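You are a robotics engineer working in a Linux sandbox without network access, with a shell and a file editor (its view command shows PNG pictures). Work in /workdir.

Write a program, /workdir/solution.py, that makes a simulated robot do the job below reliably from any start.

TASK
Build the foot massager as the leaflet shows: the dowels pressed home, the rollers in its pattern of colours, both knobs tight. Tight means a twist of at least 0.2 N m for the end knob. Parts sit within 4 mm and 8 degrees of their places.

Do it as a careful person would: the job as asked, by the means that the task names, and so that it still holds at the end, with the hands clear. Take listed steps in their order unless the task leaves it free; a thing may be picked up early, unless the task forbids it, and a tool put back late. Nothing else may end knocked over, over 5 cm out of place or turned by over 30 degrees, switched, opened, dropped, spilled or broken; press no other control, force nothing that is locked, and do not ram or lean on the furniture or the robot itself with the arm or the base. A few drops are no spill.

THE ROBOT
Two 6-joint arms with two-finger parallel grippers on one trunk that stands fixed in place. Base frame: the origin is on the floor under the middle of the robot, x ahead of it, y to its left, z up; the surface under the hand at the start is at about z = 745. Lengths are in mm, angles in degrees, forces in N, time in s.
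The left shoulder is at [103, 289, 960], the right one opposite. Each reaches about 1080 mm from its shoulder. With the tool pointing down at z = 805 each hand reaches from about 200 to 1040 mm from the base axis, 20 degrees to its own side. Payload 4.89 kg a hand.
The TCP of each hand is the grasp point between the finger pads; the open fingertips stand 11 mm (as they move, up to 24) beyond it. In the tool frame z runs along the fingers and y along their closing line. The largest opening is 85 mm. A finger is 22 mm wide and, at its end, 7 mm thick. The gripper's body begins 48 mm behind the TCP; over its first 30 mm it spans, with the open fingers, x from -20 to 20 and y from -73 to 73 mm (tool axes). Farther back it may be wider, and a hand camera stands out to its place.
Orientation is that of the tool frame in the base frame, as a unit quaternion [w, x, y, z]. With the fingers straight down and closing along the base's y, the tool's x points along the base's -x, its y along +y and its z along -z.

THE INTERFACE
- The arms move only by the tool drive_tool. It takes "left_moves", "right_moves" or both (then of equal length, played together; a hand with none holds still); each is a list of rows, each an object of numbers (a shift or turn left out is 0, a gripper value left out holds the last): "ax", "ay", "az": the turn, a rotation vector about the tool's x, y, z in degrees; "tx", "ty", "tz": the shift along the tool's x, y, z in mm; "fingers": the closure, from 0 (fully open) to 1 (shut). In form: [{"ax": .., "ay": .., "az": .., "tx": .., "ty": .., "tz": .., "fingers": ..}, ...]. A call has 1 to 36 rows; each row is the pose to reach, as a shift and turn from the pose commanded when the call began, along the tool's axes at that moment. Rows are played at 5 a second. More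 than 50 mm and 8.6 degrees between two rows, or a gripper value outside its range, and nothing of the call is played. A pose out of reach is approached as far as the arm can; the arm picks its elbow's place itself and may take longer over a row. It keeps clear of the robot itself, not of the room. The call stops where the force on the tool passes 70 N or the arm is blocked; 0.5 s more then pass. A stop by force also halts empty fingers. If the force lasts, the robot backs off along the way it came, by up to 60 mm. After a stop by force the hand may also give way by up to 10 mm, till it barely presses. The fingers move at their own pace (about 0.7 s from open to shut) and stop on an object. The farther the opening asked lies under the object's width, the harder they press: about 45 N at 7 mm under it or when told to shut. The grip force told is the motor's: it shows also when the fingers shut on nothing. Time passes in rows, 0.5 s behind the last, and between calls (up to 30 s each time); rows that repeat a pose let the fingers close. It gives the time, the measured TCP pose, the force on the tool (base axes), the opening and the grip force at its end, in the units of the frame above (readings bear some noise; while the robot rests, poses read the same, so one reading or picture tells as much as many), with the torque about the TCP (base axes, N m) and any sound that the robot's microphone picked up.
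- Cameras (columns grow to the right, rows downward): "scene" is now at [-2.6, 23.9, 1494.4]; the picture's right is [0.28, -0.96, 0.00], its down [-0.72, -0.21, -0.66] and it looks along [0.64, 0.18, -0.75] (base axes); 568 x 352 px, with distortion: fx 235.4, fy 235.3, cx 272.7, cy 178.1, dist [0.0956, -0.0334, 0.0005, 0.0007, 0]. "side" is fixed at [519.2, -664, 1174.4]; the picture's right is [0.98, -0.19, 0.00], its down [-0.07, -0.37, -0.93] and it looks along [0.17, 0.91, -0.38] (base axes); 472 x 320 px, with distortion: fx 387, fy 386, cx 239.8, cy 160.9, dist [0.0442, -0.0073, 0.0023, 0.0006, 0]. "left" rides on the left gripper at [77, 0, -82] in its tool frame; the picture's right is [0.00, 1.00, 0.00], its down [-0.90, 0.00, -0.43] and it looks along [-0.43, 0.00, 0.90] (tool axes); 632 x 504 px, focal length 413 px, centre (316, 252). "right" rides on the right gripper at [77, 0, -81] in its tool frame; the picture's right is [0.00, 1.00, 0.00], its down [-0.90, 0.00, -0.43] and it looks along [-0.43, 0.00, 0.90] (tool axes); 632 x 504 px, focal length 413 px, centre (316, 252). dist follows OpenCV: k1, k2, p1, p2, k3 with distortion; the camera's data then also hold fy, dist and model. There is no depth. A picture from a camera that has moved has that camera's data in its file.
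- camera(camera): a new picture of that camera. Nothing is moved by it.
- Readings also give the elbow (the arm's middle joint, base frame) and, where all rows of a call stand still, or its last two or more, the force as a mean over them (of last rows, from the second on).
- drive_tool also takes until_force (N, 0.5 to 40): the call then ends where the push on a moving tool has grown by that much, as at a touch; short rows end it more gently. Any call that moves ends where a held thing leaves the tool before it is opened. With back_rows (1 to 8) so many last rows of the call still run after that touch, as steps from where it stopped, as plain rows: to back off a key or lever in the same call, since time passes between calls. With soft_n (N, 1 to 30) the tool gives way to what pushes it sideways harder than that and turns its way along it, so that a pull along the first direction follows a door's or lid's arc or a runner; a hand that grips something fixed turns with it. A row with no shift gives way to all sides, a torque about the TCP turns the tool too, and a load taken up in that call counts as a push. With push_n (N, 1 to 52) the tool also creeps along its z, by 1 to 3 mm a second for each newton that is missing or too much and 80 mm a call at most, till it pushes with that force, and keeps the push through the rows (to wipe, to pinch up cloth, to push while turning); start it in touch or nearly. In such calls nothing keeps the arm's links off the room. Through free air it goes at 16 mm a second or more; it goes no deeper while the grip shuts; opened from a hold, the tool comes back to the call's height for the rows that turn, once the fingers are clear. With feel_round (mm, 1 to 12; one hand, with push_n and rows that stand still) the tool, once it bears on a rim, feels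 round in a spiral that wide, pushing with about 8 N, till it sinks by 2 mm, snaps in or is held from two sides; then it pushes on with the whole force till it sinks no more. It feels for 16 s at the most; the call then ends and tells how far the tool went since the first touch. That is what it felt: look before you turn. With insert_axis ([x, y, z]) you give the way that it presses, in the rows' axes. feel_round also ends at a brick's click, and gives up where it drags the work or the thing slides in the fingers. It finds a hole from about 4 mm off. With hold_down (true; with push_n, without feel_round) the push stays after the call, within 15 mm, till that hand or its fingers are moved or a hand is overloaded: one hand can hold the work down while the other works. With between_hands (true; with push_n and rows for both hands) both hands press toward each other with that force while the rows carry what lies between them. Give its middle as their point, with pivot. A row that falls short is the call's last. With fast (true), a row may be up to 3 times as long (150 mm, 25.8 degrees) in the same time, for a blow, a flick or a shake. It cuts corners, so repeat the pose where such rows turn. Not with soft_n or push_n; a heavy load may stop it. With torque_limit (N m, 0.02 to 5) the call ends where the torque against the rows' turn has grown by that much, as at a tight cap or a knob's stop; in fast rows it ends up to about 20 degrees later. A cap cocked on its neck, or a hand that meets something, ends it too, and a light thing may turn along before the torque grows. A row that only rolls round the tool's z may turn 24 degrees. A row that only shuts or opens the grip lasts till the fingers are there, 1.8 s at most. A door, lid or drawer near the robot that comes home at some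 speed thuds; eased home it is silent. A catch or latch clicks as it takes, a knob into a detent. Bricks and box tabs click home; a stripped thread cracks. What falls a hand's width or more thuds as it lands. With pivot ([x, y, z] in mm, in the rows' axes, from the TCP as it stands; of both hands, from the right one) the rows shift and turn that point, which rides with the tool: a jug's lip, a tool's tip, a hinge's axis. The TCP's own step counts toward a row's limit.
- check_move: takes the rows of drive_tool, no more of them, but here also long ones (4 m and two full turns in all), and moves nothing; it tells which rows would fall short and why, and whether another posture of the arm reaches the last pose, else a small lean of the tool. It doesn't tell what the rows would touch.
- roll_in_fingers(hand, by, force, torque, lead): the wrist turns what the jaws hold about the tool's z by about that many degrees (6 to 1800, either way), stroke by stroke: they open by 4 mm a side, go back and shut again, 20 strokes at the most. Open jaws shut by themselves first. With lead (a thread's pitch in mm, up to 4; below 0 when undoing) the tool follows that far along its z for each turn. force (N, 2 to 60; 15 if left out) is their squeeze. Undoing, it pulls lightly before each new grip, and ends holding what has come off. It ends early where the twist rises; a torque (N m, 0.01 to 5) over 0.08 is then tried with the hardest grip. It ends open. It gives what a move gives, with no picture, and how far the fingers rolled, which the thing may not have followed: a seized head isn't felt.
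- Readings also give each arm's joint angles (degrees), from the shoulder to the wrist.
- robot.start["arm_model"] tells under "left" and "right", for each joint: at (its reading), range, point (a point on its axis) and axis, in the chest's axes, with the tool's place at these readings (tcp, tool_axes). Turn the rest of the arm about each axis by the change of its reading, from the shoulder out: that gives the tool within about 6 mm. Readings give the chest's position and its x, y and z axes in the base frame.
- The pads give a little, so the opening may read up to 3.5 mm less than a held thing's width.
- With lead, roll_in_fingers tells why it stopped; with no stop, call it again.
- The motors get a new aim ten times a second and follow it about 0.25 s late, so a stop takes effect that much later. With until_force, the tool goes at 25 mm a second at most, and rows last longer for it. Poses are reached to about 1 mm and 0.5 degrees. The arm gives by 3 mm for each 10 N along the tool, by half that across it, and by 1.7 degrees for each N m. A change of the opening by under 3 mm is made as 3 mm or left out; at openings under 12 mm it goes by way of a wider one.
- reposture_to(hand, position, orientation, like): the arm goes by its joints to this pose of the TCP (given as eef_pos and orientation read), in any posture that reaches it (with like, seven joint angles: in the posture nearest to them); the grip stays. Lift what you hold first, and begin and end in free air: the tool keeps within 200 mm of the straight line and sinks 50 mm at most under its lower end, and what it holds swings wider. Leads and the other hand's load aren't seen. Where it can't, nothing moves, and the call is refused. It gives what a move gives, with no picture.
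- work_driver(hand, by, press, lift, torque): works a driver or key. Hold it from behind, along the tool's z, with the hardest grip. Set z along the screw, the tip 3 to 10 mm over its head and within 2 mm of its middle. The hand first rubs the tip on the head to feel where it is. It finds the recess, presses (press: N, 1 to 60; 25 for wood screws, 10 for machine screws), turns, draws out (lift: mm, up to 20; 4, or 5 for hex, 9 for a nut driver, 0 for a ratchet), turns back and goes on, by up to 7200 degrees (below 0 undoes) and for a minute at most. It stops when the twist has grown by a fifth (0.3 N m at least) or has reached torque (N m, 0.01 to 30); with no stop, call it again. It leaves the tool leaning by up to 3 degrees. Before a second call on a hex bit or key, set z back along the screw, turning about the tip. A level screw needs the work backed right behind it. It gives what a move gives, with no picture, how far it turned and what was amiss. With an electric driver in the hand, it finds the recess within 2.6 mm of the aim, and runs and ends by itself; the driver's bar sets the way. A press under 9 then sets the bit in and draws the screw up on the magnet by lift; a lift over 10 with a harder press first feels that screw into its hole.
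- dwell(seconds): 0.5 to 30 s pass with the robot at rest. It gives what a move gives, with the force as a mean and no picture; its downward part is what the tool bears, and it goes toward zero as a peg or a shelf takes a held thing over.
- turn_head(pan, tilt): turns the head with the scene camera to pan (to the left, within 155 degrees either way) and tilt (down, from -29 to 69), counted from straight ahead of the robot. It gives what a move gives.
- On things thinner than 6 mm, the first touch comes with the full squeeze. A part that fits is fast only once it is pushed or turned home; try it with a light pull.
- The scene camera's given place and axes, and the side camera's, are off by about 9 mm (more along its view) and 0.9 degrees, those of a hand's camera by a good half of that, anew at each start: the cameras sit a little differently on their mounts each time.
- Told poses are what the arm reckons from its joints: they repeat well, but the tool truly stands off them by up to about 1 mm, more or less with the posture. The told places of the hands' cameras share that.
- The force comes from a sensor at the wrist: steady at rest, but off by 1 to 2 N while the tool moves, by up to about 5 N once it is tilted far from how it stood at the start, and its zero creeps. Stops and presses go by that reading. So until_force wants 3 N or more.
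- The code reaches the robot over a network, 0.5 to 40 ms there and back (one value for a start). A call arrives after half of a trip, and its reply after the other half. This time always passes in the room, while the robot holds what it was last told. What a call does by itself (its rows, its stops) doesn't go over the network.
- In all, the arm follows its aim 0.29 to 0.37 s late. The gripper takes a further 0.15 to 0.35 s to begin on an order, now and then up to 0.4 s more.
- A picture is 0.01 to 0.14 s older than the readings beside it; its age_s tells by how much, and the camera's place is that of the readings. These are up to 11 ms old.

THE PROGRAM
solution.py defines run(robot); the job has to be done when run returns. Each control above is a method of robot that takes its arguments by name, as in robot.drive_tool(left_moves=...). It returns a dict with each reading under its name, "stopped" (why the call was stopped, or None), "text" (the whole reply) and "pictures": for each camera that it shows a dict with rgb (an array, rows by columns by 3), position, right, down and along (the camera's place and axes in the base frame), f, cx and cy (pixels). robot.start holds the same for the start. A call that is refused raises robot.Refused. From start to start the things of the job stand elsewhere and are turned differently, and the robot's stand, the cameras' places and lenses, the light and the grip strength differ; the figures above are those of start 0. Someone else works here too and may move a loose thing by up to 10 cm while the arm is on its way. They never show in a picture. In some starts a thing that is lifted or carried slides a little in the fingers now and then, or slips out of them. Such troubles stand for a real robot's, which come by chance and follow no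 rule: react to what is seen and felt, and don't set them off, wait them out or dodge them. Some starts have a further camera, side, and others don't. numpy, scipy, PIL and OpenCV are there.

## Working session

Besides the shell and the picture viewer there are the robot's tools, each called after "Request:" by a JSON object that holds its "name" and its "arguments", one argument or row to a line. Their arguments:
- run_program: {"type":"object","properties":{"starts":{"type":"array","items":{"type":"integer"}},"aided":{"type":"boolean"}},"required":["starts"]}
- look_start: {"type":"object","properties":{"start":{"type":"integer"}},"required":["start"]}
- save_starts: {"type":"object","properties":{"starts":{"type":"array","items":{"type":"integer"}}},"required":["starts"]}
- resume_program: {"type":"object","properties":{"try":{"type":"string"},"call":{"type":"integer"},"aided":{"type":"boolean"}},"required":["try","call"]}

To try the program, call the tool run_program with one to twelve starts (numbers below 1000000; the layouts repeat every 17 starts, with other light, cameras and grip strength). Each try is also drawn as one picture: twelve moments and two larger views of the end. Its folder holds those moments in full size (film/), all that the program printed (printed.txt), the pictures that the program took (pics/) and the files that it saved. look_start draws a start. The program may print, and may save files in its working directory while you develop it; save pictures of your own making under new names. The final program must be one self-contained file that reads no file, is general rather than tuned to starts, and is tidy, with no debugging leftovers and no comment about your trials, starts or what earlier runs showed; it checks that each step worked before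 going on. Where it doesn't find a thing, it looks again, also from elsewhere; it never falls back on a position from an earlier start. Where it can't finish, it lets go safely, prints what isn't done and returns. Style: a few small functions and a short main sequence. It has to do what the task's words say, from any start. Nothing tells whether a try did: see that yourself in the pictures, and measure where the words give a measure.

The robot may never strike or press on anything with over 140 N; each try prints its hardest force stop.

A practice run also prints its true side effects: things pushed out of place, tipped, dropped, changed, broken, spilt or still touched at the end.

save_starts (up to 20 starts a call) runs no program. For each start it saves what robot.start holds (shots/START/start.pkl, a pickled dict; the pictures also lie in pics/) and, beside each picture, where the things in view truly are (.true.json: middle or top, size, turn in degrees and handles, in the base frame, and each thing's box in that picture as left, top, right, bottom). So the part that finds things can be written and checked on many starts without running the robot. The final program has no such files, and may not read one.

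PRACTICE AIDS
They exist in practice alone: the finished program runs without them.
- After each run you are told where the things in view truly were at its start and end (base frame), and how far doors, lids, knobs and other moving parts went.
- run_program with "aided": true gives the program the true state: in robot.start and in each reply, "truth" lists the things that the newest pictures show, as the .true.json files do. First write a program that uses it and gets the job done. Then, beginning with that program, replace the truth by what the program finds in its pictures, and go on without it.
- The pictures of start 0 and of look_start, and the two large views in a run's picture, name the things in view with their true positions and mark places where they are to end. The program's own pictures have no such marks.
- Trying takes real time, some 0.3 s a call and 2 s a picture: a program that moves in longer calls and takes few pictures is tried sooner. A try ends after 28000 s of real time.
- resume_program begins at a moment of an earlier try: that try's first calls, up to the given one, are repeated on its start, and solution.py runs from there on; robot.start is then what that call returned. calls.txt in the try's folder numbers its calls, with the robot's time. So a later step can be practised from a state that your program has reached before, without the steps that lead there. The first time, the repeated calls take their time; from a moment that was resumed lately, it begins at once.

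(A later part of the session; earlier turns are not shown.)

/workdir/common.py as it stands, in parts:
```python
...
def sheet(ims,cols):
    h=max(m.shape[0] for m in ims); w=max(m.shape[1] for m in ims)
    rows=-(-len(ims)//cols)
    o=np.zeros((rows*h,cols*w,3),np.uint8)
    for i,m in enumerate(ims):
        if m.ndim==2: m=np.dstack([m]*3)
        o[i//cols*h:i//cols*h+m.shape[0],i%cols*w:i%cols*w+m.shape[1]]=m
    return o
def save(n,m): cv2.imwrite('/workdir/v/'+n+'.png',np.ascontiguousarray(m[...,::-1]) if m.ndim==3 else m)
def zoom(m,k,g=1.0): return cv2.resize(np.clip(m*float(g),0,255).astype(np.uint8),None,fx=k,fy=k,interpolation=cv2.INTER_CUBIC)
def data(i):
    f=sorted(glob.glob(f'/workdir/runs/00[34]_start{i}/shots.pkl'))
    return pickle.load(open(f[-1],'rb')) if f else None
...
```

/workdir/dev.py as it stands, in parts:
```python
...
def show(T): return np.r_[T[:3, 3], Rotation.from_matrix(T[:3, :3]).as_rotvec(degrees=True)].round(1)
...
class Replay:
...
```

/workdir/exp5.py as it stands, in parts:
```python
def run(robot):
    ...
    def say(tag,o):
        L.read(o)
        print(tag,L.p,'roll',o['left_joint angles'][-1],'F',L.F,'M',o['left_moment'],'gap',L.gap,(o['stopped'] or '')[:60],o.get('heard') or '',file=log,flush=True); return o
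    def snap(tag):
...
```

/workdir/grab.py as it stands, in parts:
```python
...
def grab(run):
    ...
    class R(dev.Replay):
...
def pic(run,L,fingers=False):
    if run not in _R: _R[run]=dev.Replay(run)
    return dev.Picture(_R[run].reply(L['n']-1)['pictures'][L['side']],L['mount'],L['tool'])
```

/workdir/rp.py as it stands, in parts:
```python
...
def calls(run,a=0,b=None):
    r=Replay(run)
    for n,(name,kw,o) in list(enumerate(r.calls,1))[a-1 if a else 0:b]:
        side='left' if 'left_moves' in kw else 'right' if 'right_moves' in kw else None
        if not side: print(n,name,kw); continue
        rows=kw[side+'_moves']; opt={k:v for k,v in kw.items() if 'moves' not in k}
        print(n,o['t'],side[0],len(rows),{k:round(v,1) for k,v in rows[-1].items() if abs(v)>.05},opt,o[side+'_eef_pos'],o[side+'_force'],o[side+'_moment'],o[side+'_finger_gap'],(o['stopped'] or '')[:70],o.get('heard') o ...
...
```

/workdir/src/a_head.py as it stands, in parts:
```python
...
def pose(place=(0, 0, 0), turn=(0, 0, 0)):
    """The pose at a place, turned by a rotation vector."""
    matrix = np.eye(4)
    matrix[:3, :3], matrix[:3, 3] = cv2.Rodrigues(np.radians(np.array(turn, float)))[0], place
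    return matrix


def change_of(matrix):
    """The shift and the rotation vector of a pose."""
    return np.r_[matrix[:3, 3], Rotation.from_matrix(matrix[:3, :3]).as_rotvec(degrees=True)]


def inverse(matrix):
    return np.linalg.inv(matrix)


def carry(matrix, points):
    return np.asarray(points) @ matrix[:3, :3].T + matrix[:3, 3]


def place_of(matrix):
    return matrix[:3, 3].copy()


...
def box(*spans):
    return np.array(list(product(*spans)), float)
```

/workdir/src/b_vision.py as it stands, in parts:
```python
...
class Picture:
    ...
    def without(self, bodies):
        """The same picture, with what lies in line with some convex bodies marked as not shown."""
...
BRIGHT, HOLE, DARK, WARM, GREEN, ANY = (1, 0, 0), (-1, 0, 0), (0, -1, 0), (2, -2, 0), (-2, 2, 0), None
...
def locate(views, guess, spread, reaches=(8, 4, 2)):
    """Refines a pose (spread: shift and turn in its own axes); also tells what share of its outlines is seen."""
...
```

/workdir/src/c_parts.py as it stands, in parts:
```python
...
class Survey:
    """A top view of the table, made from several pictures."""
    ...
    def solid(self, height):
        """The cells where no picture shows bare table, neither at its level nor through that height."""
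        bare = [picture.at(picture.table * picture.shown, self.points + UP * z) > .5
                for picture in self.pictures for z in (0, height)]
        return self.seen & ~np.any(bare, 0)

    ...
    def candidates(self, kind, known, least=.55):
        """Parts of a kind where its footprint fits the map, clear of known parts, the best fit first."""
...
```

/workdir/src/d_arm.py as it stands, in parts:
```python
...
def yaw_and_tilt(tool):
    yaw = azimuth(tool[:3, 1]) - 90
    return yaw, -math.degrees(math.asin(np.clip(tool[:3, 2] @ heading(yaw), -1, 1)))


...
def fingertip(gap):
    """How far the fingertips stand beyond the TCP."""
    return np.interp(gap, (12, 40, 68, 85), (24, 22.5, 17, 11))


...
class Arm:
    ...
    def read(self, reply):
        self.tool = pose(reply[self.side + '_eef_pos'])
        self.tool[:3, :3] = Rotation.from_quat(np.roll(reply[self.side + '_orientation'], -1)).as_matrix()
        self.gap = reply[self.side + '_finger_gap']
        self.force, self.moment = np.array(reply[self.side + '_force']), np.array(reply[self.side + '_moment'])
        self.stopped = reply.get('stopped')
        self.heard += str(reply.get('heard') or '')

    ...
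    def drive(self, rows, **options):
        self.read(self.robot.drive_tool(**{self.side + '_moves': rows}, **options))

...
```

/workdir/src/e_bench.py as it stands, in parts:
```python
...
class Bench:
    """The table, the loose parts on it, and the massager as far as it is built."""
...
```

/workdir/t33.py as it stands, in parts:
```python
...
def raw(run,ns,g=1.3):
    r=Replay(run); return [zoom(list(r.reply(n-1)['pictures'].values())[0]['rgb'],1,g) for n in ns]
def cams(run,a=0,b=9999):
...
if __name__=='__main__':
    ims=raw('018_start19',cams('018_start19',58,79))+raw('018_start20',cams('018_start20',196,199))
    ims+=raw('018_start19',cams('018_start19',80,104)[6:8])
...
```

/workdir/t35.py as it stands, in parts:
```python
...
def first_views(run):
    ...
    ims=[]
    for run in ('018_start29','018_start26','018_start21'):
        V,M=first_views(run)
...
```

View /workdir/v/a.png

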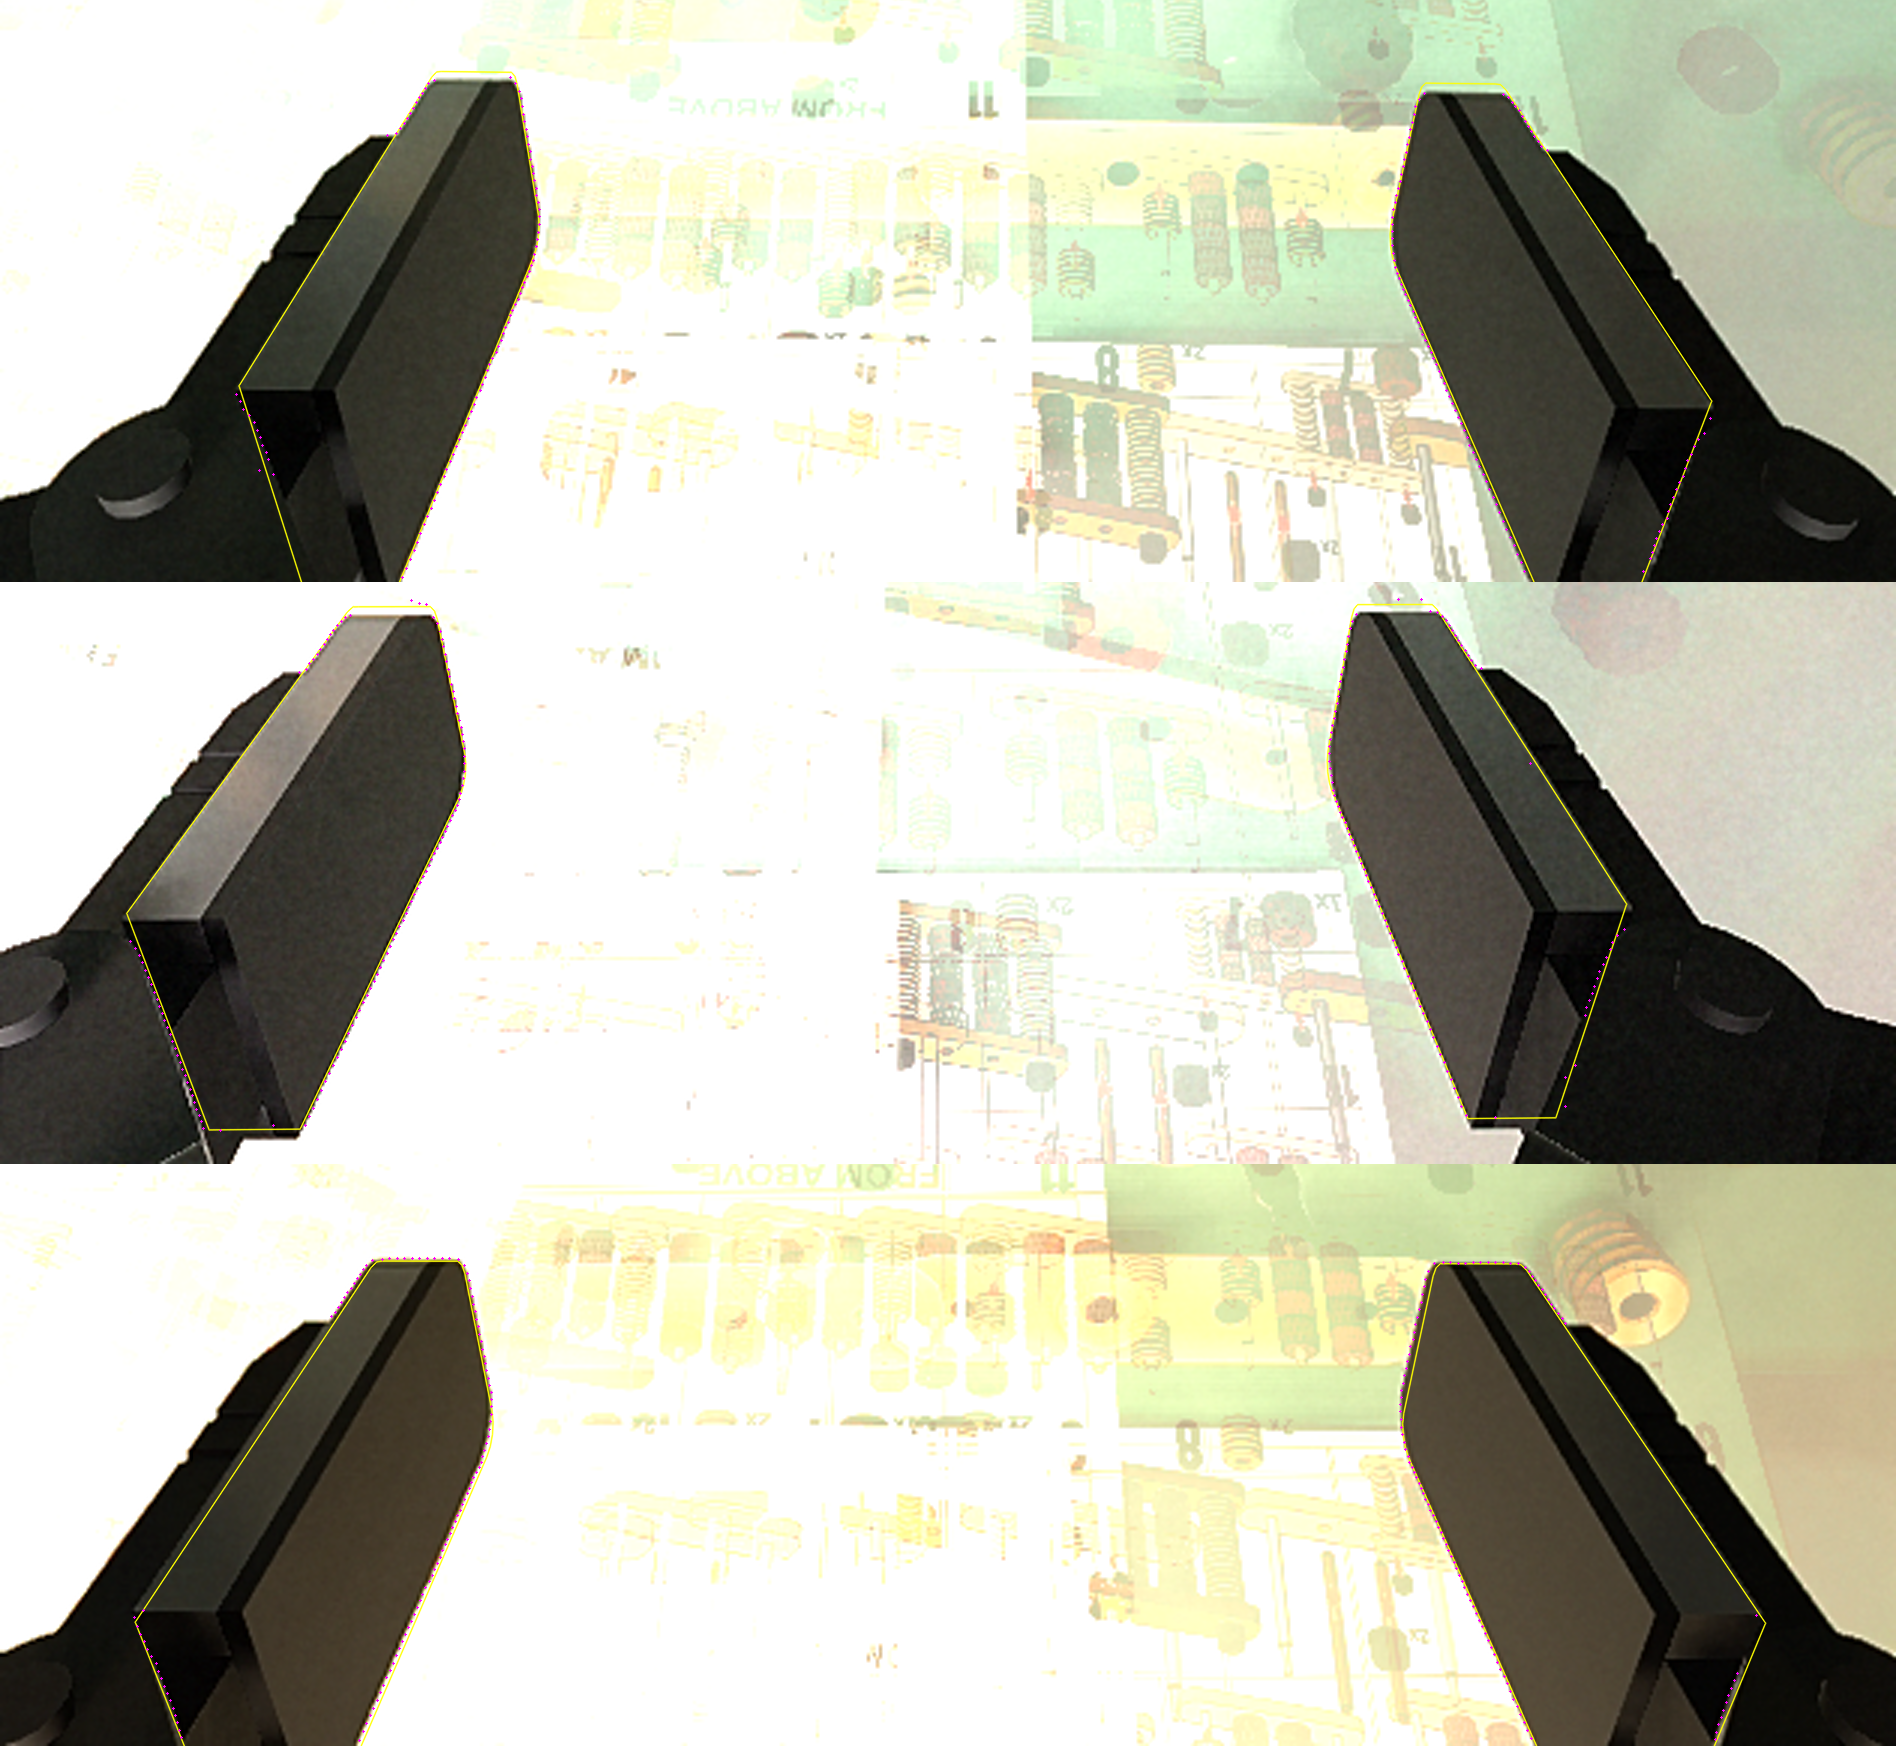

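```bash
cd /workdir && cat > t36.py <<'E'
from t35 import *
def centre(p,gap):
    dz=fingertip(gap)-11; dy=gap/2-42.5
    out=[]
    for s,(b,c) in zip((1,-1),pads):
        body=b+[0,s*dy,dz]
        kn=[carry(p.tool,box((-15,15),(side*(inner+dy),side*80),(front+dz,-60))) for side in (1,-1) for inner,front in ((38,-22),(54,2))]
        f,sh=locate([(p.without(kn),[(body,DARK)])],p.tool,(0,2,2,0,0,0),(12,6,3))
        out.append(np.r_[change_of(inverse(p.tool)@f)[1:3],sh])
    return np.array(out)
for run in ('018_start29','018_start26','018_start21','018_start20'):
    Ls=grab(run); M={L['side']:L['mount'] for L in Ls}; R={}
    for L in Ls:
        if L['held'] or L['gap']<25: continue
        p=pic(run,dict(L,mount=M[L['side']])); o=centre(p,L['gap'])
        if o[:,2].min()>.5: R.setdefault((L['side'],round(L['gap']/5)*5),[]).append([o[:,0].mean(),(o[0,0]-o[1,0])/2,*o[:,1]])
    for k in sorted(R): print(run,k,len(R[k]),np.mean(R[k],0).round(1),np.std(R[k],0).round(1))
E
python3 t36.py
```

```text
018_start29 ('left', 45) 3 [-0.5 -0.2 -0.2 -0.4] [0.5 0.3 1.4 1.2]
018_start29 ('left', 55) 9 [-0.3 -0.3 -0.4 -0.1] [0.3 0.3 1.2 0.8]
018_start29 ('left', 70) 1 [-0.4 -0.9 -2.9 -2.2] [0. 0. 0. 0.]
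018_start29 ('left', 85) 31 [-0.6 -0.1 -0.2 -0.1] [0.7 0.3 0.8 0.8]
018_start29 ('right', 30) 2 [ 0.2 -0.1  0.7  0.7] [0.  0.  0.1 0.1]
018_start29 ('right', 55) 5 [ 0.2 -0.1  0.7  0.7] [0.2 0.1 0.8 0.2]
018_start29 ('right', 85) 27 [ 0.1 -0.2 -0.   0.2] [0.2 0.2 0.6 0.3]
018_start26 ('left', 45) 1 [-0.4 -0.1  0.2  0.4] [0. 0. 0. 0.]
018_start26 ('left', 55) 8 [-0.4 -0.2 -0.   0.2] [0.4 0.3 1.4 1. ]
018_start26 ('left', 70) 1 [-0.2 -0.8 -1.7 -1.4] [0. 0. 0. 0.]
018_start26 ('left', 85) 19 [-0.8  0.1  0.2  0.3] [0.8 0.3 0.7 0.5]
018_start26 ('right', 30) 2 [ 0.1 -0.2 -0.4 -0.4] [0.2 0.  0.2 0.3]
018_start26 ('right', 55) 5 [-0.1 -0.3 -0.5 -0.6] [0.1 0.1 0.4 0.3]
018_start26 ('right', 85) 13 [-0.1 -0.2 -0.4 -0.5] [0.2 0.1 0.3 0.2]
018_start21 ('left', 45) 2 [ 0.6 -0.2 -0.1  0.2] [0.4 0.  0.2 0.2]
018_start21 ('left', 55) 12 [ 0.6 -0.2  0.5  0.8] [0.4 0.1 0.5 0.7]
018_start21 ('left', 85) 34 [ 0.7 -0.   0.5  0.7] [0.8 0.2 0.6 0.5]
018_start21 ('right', 30) 2 [-0.2 -0.2 -0.2 -0.2] [0.2 0.1 0.3 0.3]
018_start21 ('right', 45) 1 [-0.2  0.   0.6  0.5] [0. 0. 0. 0.]
018_start21 ('right', 55) 2 [-0.1  0.1  0.3  0.1] [0.1 0.1 0.1 0.1]
018_start21 ('right', 85) 24 [-0.2  0.  -0.3 -0.2] [0.3 0.1 0.3 0.2]
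018_start20 ('left', 55) 6 [ 0.9 -0.1  1.3  1. ] [0.2 0.1 0.6 0.4]
018_start20 ('left', 85) 21 [ 0.3 -0.1  0.8  0.5] [0.9 0.1 0.3 0.4]
018_start20 ('right', 30) 2 [-0.4  0.   1.3  1.2] [0.1 0.  0.1 0.2]
018_start20 ('right', 55) 3 [-0.4 -0.   0.9  0.9] [0.1 0.1 0.6 0.6]
018_start20 ('right', 85) 25 [-0.1 -0.1  0.5  0.2] [0.4 0.2 0.4 0.4]
```

```bash
cd /workdir && cat > t37.py <<'E'
from t35 import *
for run in ('018_start29','018_start21'):
    Ls=grab(run); 
    for side in ('left','right'):
        rows=[]
        for L in Ls:
            if L['side']!=side: continue
            p=pic(run,L); rel=inverse(L['tool'])@p.told
            rows.append((L['n'],*yaw_and_tilt(L['tool']),*place_of(L['tool']),*place_of(rel),*change_of(inverse(pose(turn=(0,-25.5,0))@pose(turn=(0,0,90)))@rel)[3:]))
        rows=np.array(rows); print(run,side,rows[:,6:].mean(0),rows[:,6:].std(0))
        if side=='left' and run.endswith('29'): print(rows[:45].round(1))
o=Replay(run).calls[Ls[3]['n']-1][2]; print({k:v for k,v in o.items() if k not in('truth','pictures','text')}); print({k:v for k,v in o['pictures']['left'].items() if k!='rgb'})
E
python3 t37.py
```

```text
018_start29 left [ 77.69   0.66 -81.36   0.1   -0.01   0.04] [0.71 0.78 0.27 0.07 0.07 0.06]
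[[   3.    29.9  -14.1  576.5  362.  1080.2   77.2    1.5  -81.3    0.1    0.1    0.1]
 [   5.     0.     0.1  649.6  292.3 1080.2   77.9    1.1  -81.4    0.1    0.1    0.1]
 [   7.     0.1   -0.   649.9   92.5 1079.8   77.9    1.8  -81.3    0.2    0.     0. ]
 [   9.     0.2   -7.2  826.2   92.8 1080.    77.6    1.5  -81.8    0.1   -0.     0.1]
 [  11.     0.    -7.1  827.8  292.6 1081.4   77.6    1.3  -81.4    0.1    0.1   -0. ]
 [  13.    29.7  -13.5  796.7  362.2 1079.5   77.3    1.4  -81.5    0.     0.1    0.1]
 [  88.     0.     0.1  844.4  251.9  868.    78.     1.3  -81.1    0.1    0.     0.1]
 [  94.   -34.7    0.2  757.7  125.4  984.3   78.4    0.6  -81.2    0.1   -0.     0. ]
 [ 102.   -34.7   -0.   720.3  149.3  984.6   78.5    0.5  -81.4    0.1   -0.     0. ]
 [ 105.     0.1   -0.1  788.6  357.4  868.    77.6    1.1  -81.1    0.2    0.1    0. ]
 [ 111.   -34.4    0.2  766.9   70.1  983.8   78.3    0.4  -81.     0.1   -0.1   -0. ]
 [ 119.   -35.4   -0.   728.4   96.1  984.4   78.5    0.5  -81.2    0.2   -0.     0.1]
 [ 131.    24.9  -13.6  585.7  409.6 1079.3   77.4    1.4  -81.5    0.     0.1    0.1]
 [ 133.    25.    -0.2  666.9  363.4 1080.4   77.3    1.6  -81.5    0.1    0.1    0. ]
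 [ 135.    25.    -0.4  666.6  162.2 1079.5   77.     1.3  -81.2    0.1    0.1   -0. ]
 [ 137.    25.1   -6.5  849.2  146.  1078.9   77.2    1.7  -81.7    0.     0.1    0.1]
 [ 139.    25.1   -7.2  847.5  345.  1080.8   77.3    1.4  -81.5    0.1    0.     0. ]
 [ 141.    25.   -14.   806.4  410.1 1080.    77.3    1.3  -81.2    0.1    0.1    0.2]
 [ 231.    60.1  -28.3  653.   482.   866.4   76.7    1.3  -81.2   -0.     0.     0.1]
 [ 237.   -49.6  -28.3  720.5  146.5  985.4   78.     0.5  -82.     0.2   -0.2    0. ]
 [ 245.   -49.9   -0.   731.   131.4  984.8   78.5    0.2  -81.4    0.2   -0.1   -0. ]
 [ 248.    59.8  -21.1  783.6  461.4  866.3   76.5    1.4  -81.4   -0.     0.     0.1]
 [ 254.   -64.7  -20.7  731.1   79.8  983.9   78.4   -0.3  -82.1    0.1   -0.1   -0.1]
 [ 262.   -64.5    0.   733.6   74.3  985.5   78.4   -0.3  -81.1    0.1   -0.1   -0. ]
 [ 265.   -14.9    0.1  616.7  101.2  877.3   78.1    1.2  -81.5    0.1   -0.     0.1]
 [ 271.   -49.5   -0.1  737.5  164.9  984.7   78.4    0.4  -81.5    0.2   -0.1   -0.1]
 [ 279.   -49.9   -0.   708.9  199.6  984.2   78.1    0.2  -81.6    0.1   -0.    -0. ]
 [ 282.     0.1   -0.   663.2  305.7  878.    77.7    1.3  -81.3    0.1   -0.     0.1]
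 [ 288.   -49.5    0.2  768.2    4.2  983.9   78.3    0.5  -81.6    0.2   -0.1    0.1]
 [ 299.   -50.1   -0.2  737.5   40.4  984.8   78.3    0.   -81.1    0.1   -0.    -0. ]
 [ 302.   -30.3    0.1  706.5  -90.4  877.4   78.1    0.6  -81.3    0.2   -0.     0. ]
 [ 308.   -49.1    0.   737.6  164.6  984.6   78.3    0.1  -81.2    0.2   -0.1   -0. ]
 [ 316.   -49.5   -0.   714.9  192.4  984.5   78.6    0.3  -81.3    0.1   -0.1    0.1]
 [ 319.   -15.   -35.2  975.5   86.3  875.1   77.6    0.6  -82.4    0.2    0.    -0. ]
 [ 325.    70.4  -35.4  734.7   65.2  984.6   76.2    1.1  -81.     0.     0.1    0.1]
 [ 333.    70.8   -0.2  739.2   71.7  985.5   76.2    1.1  -81.3    0.     0.1    0.1]
 [ 336.    74.9  -20.9  893.3  462.7  877.2   76.     1.   -81.2   -0.     0.1    0. ]
 [ 342.   -49.7  -21.1  724.1  184.5  984.8   78.2    0.1  -81.8    0.2   -0.1    0. ]
 [ 350.   -49.1   -0.2  721.   185.4  984.8   78.4    0.4  -81.2    0.1   -0.1   -0. ]
 [ 373.  -269.7   13.9  914.3  197.   859.6   75.9    0.8  -81.6   -0.1    0.1    0. ]
 [ 379.   -79.4   13.6  648.1   94.9  985.    77.9   -1.   -81.1    0.2   -0.    -0. ]
 [ 381.   -79.3   14.1  665.6   -4.1  984.5   78.1   -0.4  -81.     0.1   -0.1   -0. ]
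 [ 383.   -79.3   14.3  806.7   63.8  985.5   78.2   -0.8  -81.    -0.    -0.2   -0. ]
 [ 385.   -79.3   13.9  794.6  122.2  984.7   77.8   -0.8  -81.1    0.1   -0.1   -0. ]
 [ 391.   -79.1   14.   716.4  128.9  937.7   78.    -0.5  -80.7    0.1   -0.1   -0. ]]
018_start29 right [ 77.12   0.53 -80.29   0.07   0.04   0.07] [0.33 0.24 0.2  0.07 0.06 0.06]
018_start21 left [ 76.12   0.2  -81.34   0.02   0.04   0.02] [0.57 0.72 0.2  0.06 0.06 0.05]
018_start21 right [ 76.87  -0.35 -80.43  -0.03   0.04   0.03] [0.28 0.21 0.17 0.05 0.06 0.05]
{'stopped': None, 'taken': ''}
{'position': array([ 761.5,  107.4, 1151.5]), 'right': array([-0.01,  1.  ,  0.  ]), 'down': array([0.84, 0.  , 0.54]), 'along': array([ 0.54,  0.01, -0.84]), 'f': 413.3, 'cx': 316.0, 'cy': 252.0, 'age_s': 0.034}
```

```bash
cd /workdir && cat > t38.py <<'E'
from t35 import *
for run in ('018_start29','018_start21','018_start26'):
    r=Replay(run); D=[(n,c) for n,c in enumerate(r.calls,1) if c[0]=='drive_tool']
    for (n,a),(m,b) in zip(D,D[1:]):
        for s,o in (('left','right'),('right','left')):
            if s+'_moves' in a[1] and o+'_moves' in b[1]: print(run,n,s,np.subtract(b[2][s+'_eef_pos'],a[2][s+'_eef_pos']),np.subtract(b[2][s+'_orientation'],a[2][s+'_orientation'])*115)
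    Ls=grab(run)
    for side in ('left','right'):
        A=[];Y=[]
        for L in Ls:
            if L['side']!=side: continue
            p=pic(run,L); A.append(np.c_[L['tool'][:3,:3],np.eye(3)]); Y.append(place_of(p.told)-place_of(L['tool']))
        A=np.vstack(A);Y=np.concatenate(Y); x=np.linalg.lstsq(A,Y,rcond=None)[0]; print(side,x,(A@x-Y).std())
np.set_printoptions(precision=6); print(p.data['right'],p.data['position'], r.calls[5][2]['left_orientation'],r.calls[5][2]['left_joint angles'])
E
python3 t38.py
```

```text
018_start29 1 right [0. 0. 0.] [0. 0. 0. 0.]
018_start29 14 left [ 0.3  0.3 -0.2] [ 0.    0.    0.   -0.12]
018_start29 47 right [0.4 0.  0.2] [-0.12  0.    0.    0.  ]
018_start29 54 left [0.  0.2 0. ] [-0.12  0.    0.    0.  ]
018_start29 85 right [-0.1 -0.1  0. ] [0. 0. 0. 0.]
018_start29 120 left [0.1 0.3 0. ] [-0.12  0.    0.    0.  ]
018_start29 129 right [ 0.2 -0.1  0. ] [-0.12  0.    0.   -0.12]
018_start29 142 left [ 0.5  0.1 -0.1] [0. 0. 0. 0.]
018_start29 228 right [ 0.7 -0.2  0.2] [0. 0. 0. 0.]
018_start29 351 left [-0.4  0.   0.1] [ 0.23 -0.11  0.   -0.12]
018_start29 370 right [ 0.  -0.3  0. ] [ 0.   -0.12  0.   -0.12]
018_start29 492 left [ 0.3  0.5 -0.1] [-0.23  0.    0.    0.  ]
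018_start29 507 right [ 0.1 -0.3  0.1] [0. 0. 0. 0.]
018_start29 577 left [0.2 0.3 0. ] [-0.12  0.12  0.    0.  ]
left [ 76.91   0.04 -81.51  -0.84   1.18  -0.16] 0.16505318814316935
right [ 77.02   0.08 -81.49  -0.09   0.55  -1.21] 0.1835025524085141
018_start21 1 right [ 0.  -0.1  0.1] [0. 0. 0. 0.]
018_start21 14 left [ 0.5  0.2 -0.1] [-0.12  0.    0.    0.  ]
018_start21 55 right [ 0.2 -0.2  0. ] [-0.12  0.    0.   -0.12]
018_start21 62 left [ 0.4  0.3 -0.1] [-0.12  0.    0.    0.  ]
018_start21 106 right [-0.5  0.1  0.2] [0. 0. 0. 0.]
018_start21 184 left [-0.2  0.7  0.1] [-0.12 -0.12  0.    0.  ]
018_start21 199 right [0.  0.1 0.2] [-0.12  0.    0.   -0.12]
018_start21 217 left [0.1 0.4 0. ] [-0.12  0.    0.    0.12]
018_start21 235 right [-0.4 -0.2  0.2] [0. 0. 0. 0.]
018_start21 254 left [-0.2  0.   0.1] [0. 0. 0. 0.]
018_start21 275 right [-0.5  0.3  0.1] [0. 0. 0. 0.]
018_start21 352 left [0.5 0.3 1. ] [-0.12  0.    0.    0.  ]
018_start21 367 right [-0.1 -0.1  0.3] [ 0.    0.    0.   -0.12]
018_start21 548 left [ 0.7  0.5 -0.1] [0.   0.   0.   0.12]
018_start21 561 right [ 0.1 -0.2  0.1] [0. 0. 0. 0.]
018_start21 626 left [-0.1  0.1  0. ] [0. 0. 0. 0.]
018_start21 628 right [0.1 0.1 0.1] [0. 0. 0. 0.]
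018_start21 629 left [0.1 0.2 0. ] [-0.12  0.    0.    0.  ]
left [ 76.91   0.06 -81.7    1.13  -0.44  -0.34] 0.16592088370829233
right [ 76.9    0.09 -81.21   0.35  -0.41  -0.78] 0.15646602057062484
018_start26 1 right [ 0.2 -0.1 -0.1] [-0.12 -0.12  0.    0.  ]
018_start26 14 left [-0.1  0.1  0. ] [-0.12  0.    0.    0.  ]
018_start26 156 right [ 0.1 -0.3  0.1] [0. 0. 0. 0.]
018_start26 281 left [0.1 0.1 0.1] [0. 0. 0. 0.]
018_start26 302 right [ 0.2 -0.5  0. ] [-0.12  0.    0.    0.  ]
018_start26 505 left [ 0.  -0.1  0. ] [0. 0. 0. 0.]
left [ 76.97  -0.04 -81.78  -0.67   1.25  -0.44] 0.15612540703698197
right [ 76.92  -0.04 -81.01  -0.15   0.59  -0.82] 0.1715927903807245
[-0.8472  0.5312  0.0061] [ 586.7   53.1 1065. ] [-0.001, 0.001, 1.0, -0.001] [17.2, 4.8, 0.0, 94.1, 98.8, 89.9, 17.1]
```

```bash
cd /workdir && cat > t39.py <<'E'
from t35 import *
run='018_start33'
V,M=first_views(run); P=V['left']+V['right']; b=Bench(Replay(run)); print(show(b.table),b.middle)
ims=[]
for p in P[:12:2]:
    ims+= [cv2.resize(zoom(p.data['rgb'],1,1.0),None,fx=.6,fy=.6),cv2.resize((p.table*255).astype('u1'),None,fx=.6,fy=.6)]
s=Survey(P,b.table,b.middle); ims.append((s.solid(13)*255).astype('u1'))
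print([(q.place,) for q in islice(s.candidates('frame',[],.3),3)])
save('a',sheet(ims,4))
E
python3 t39.py
```

```text
[332.5 557.5 745.    0.    0.    0. ] -450.0
[(array([ 470. , -487.5,  745. ]),), (array([865. , 202.5, 745. ]),), (array([665. , 187.5, 745. ]),)]
```

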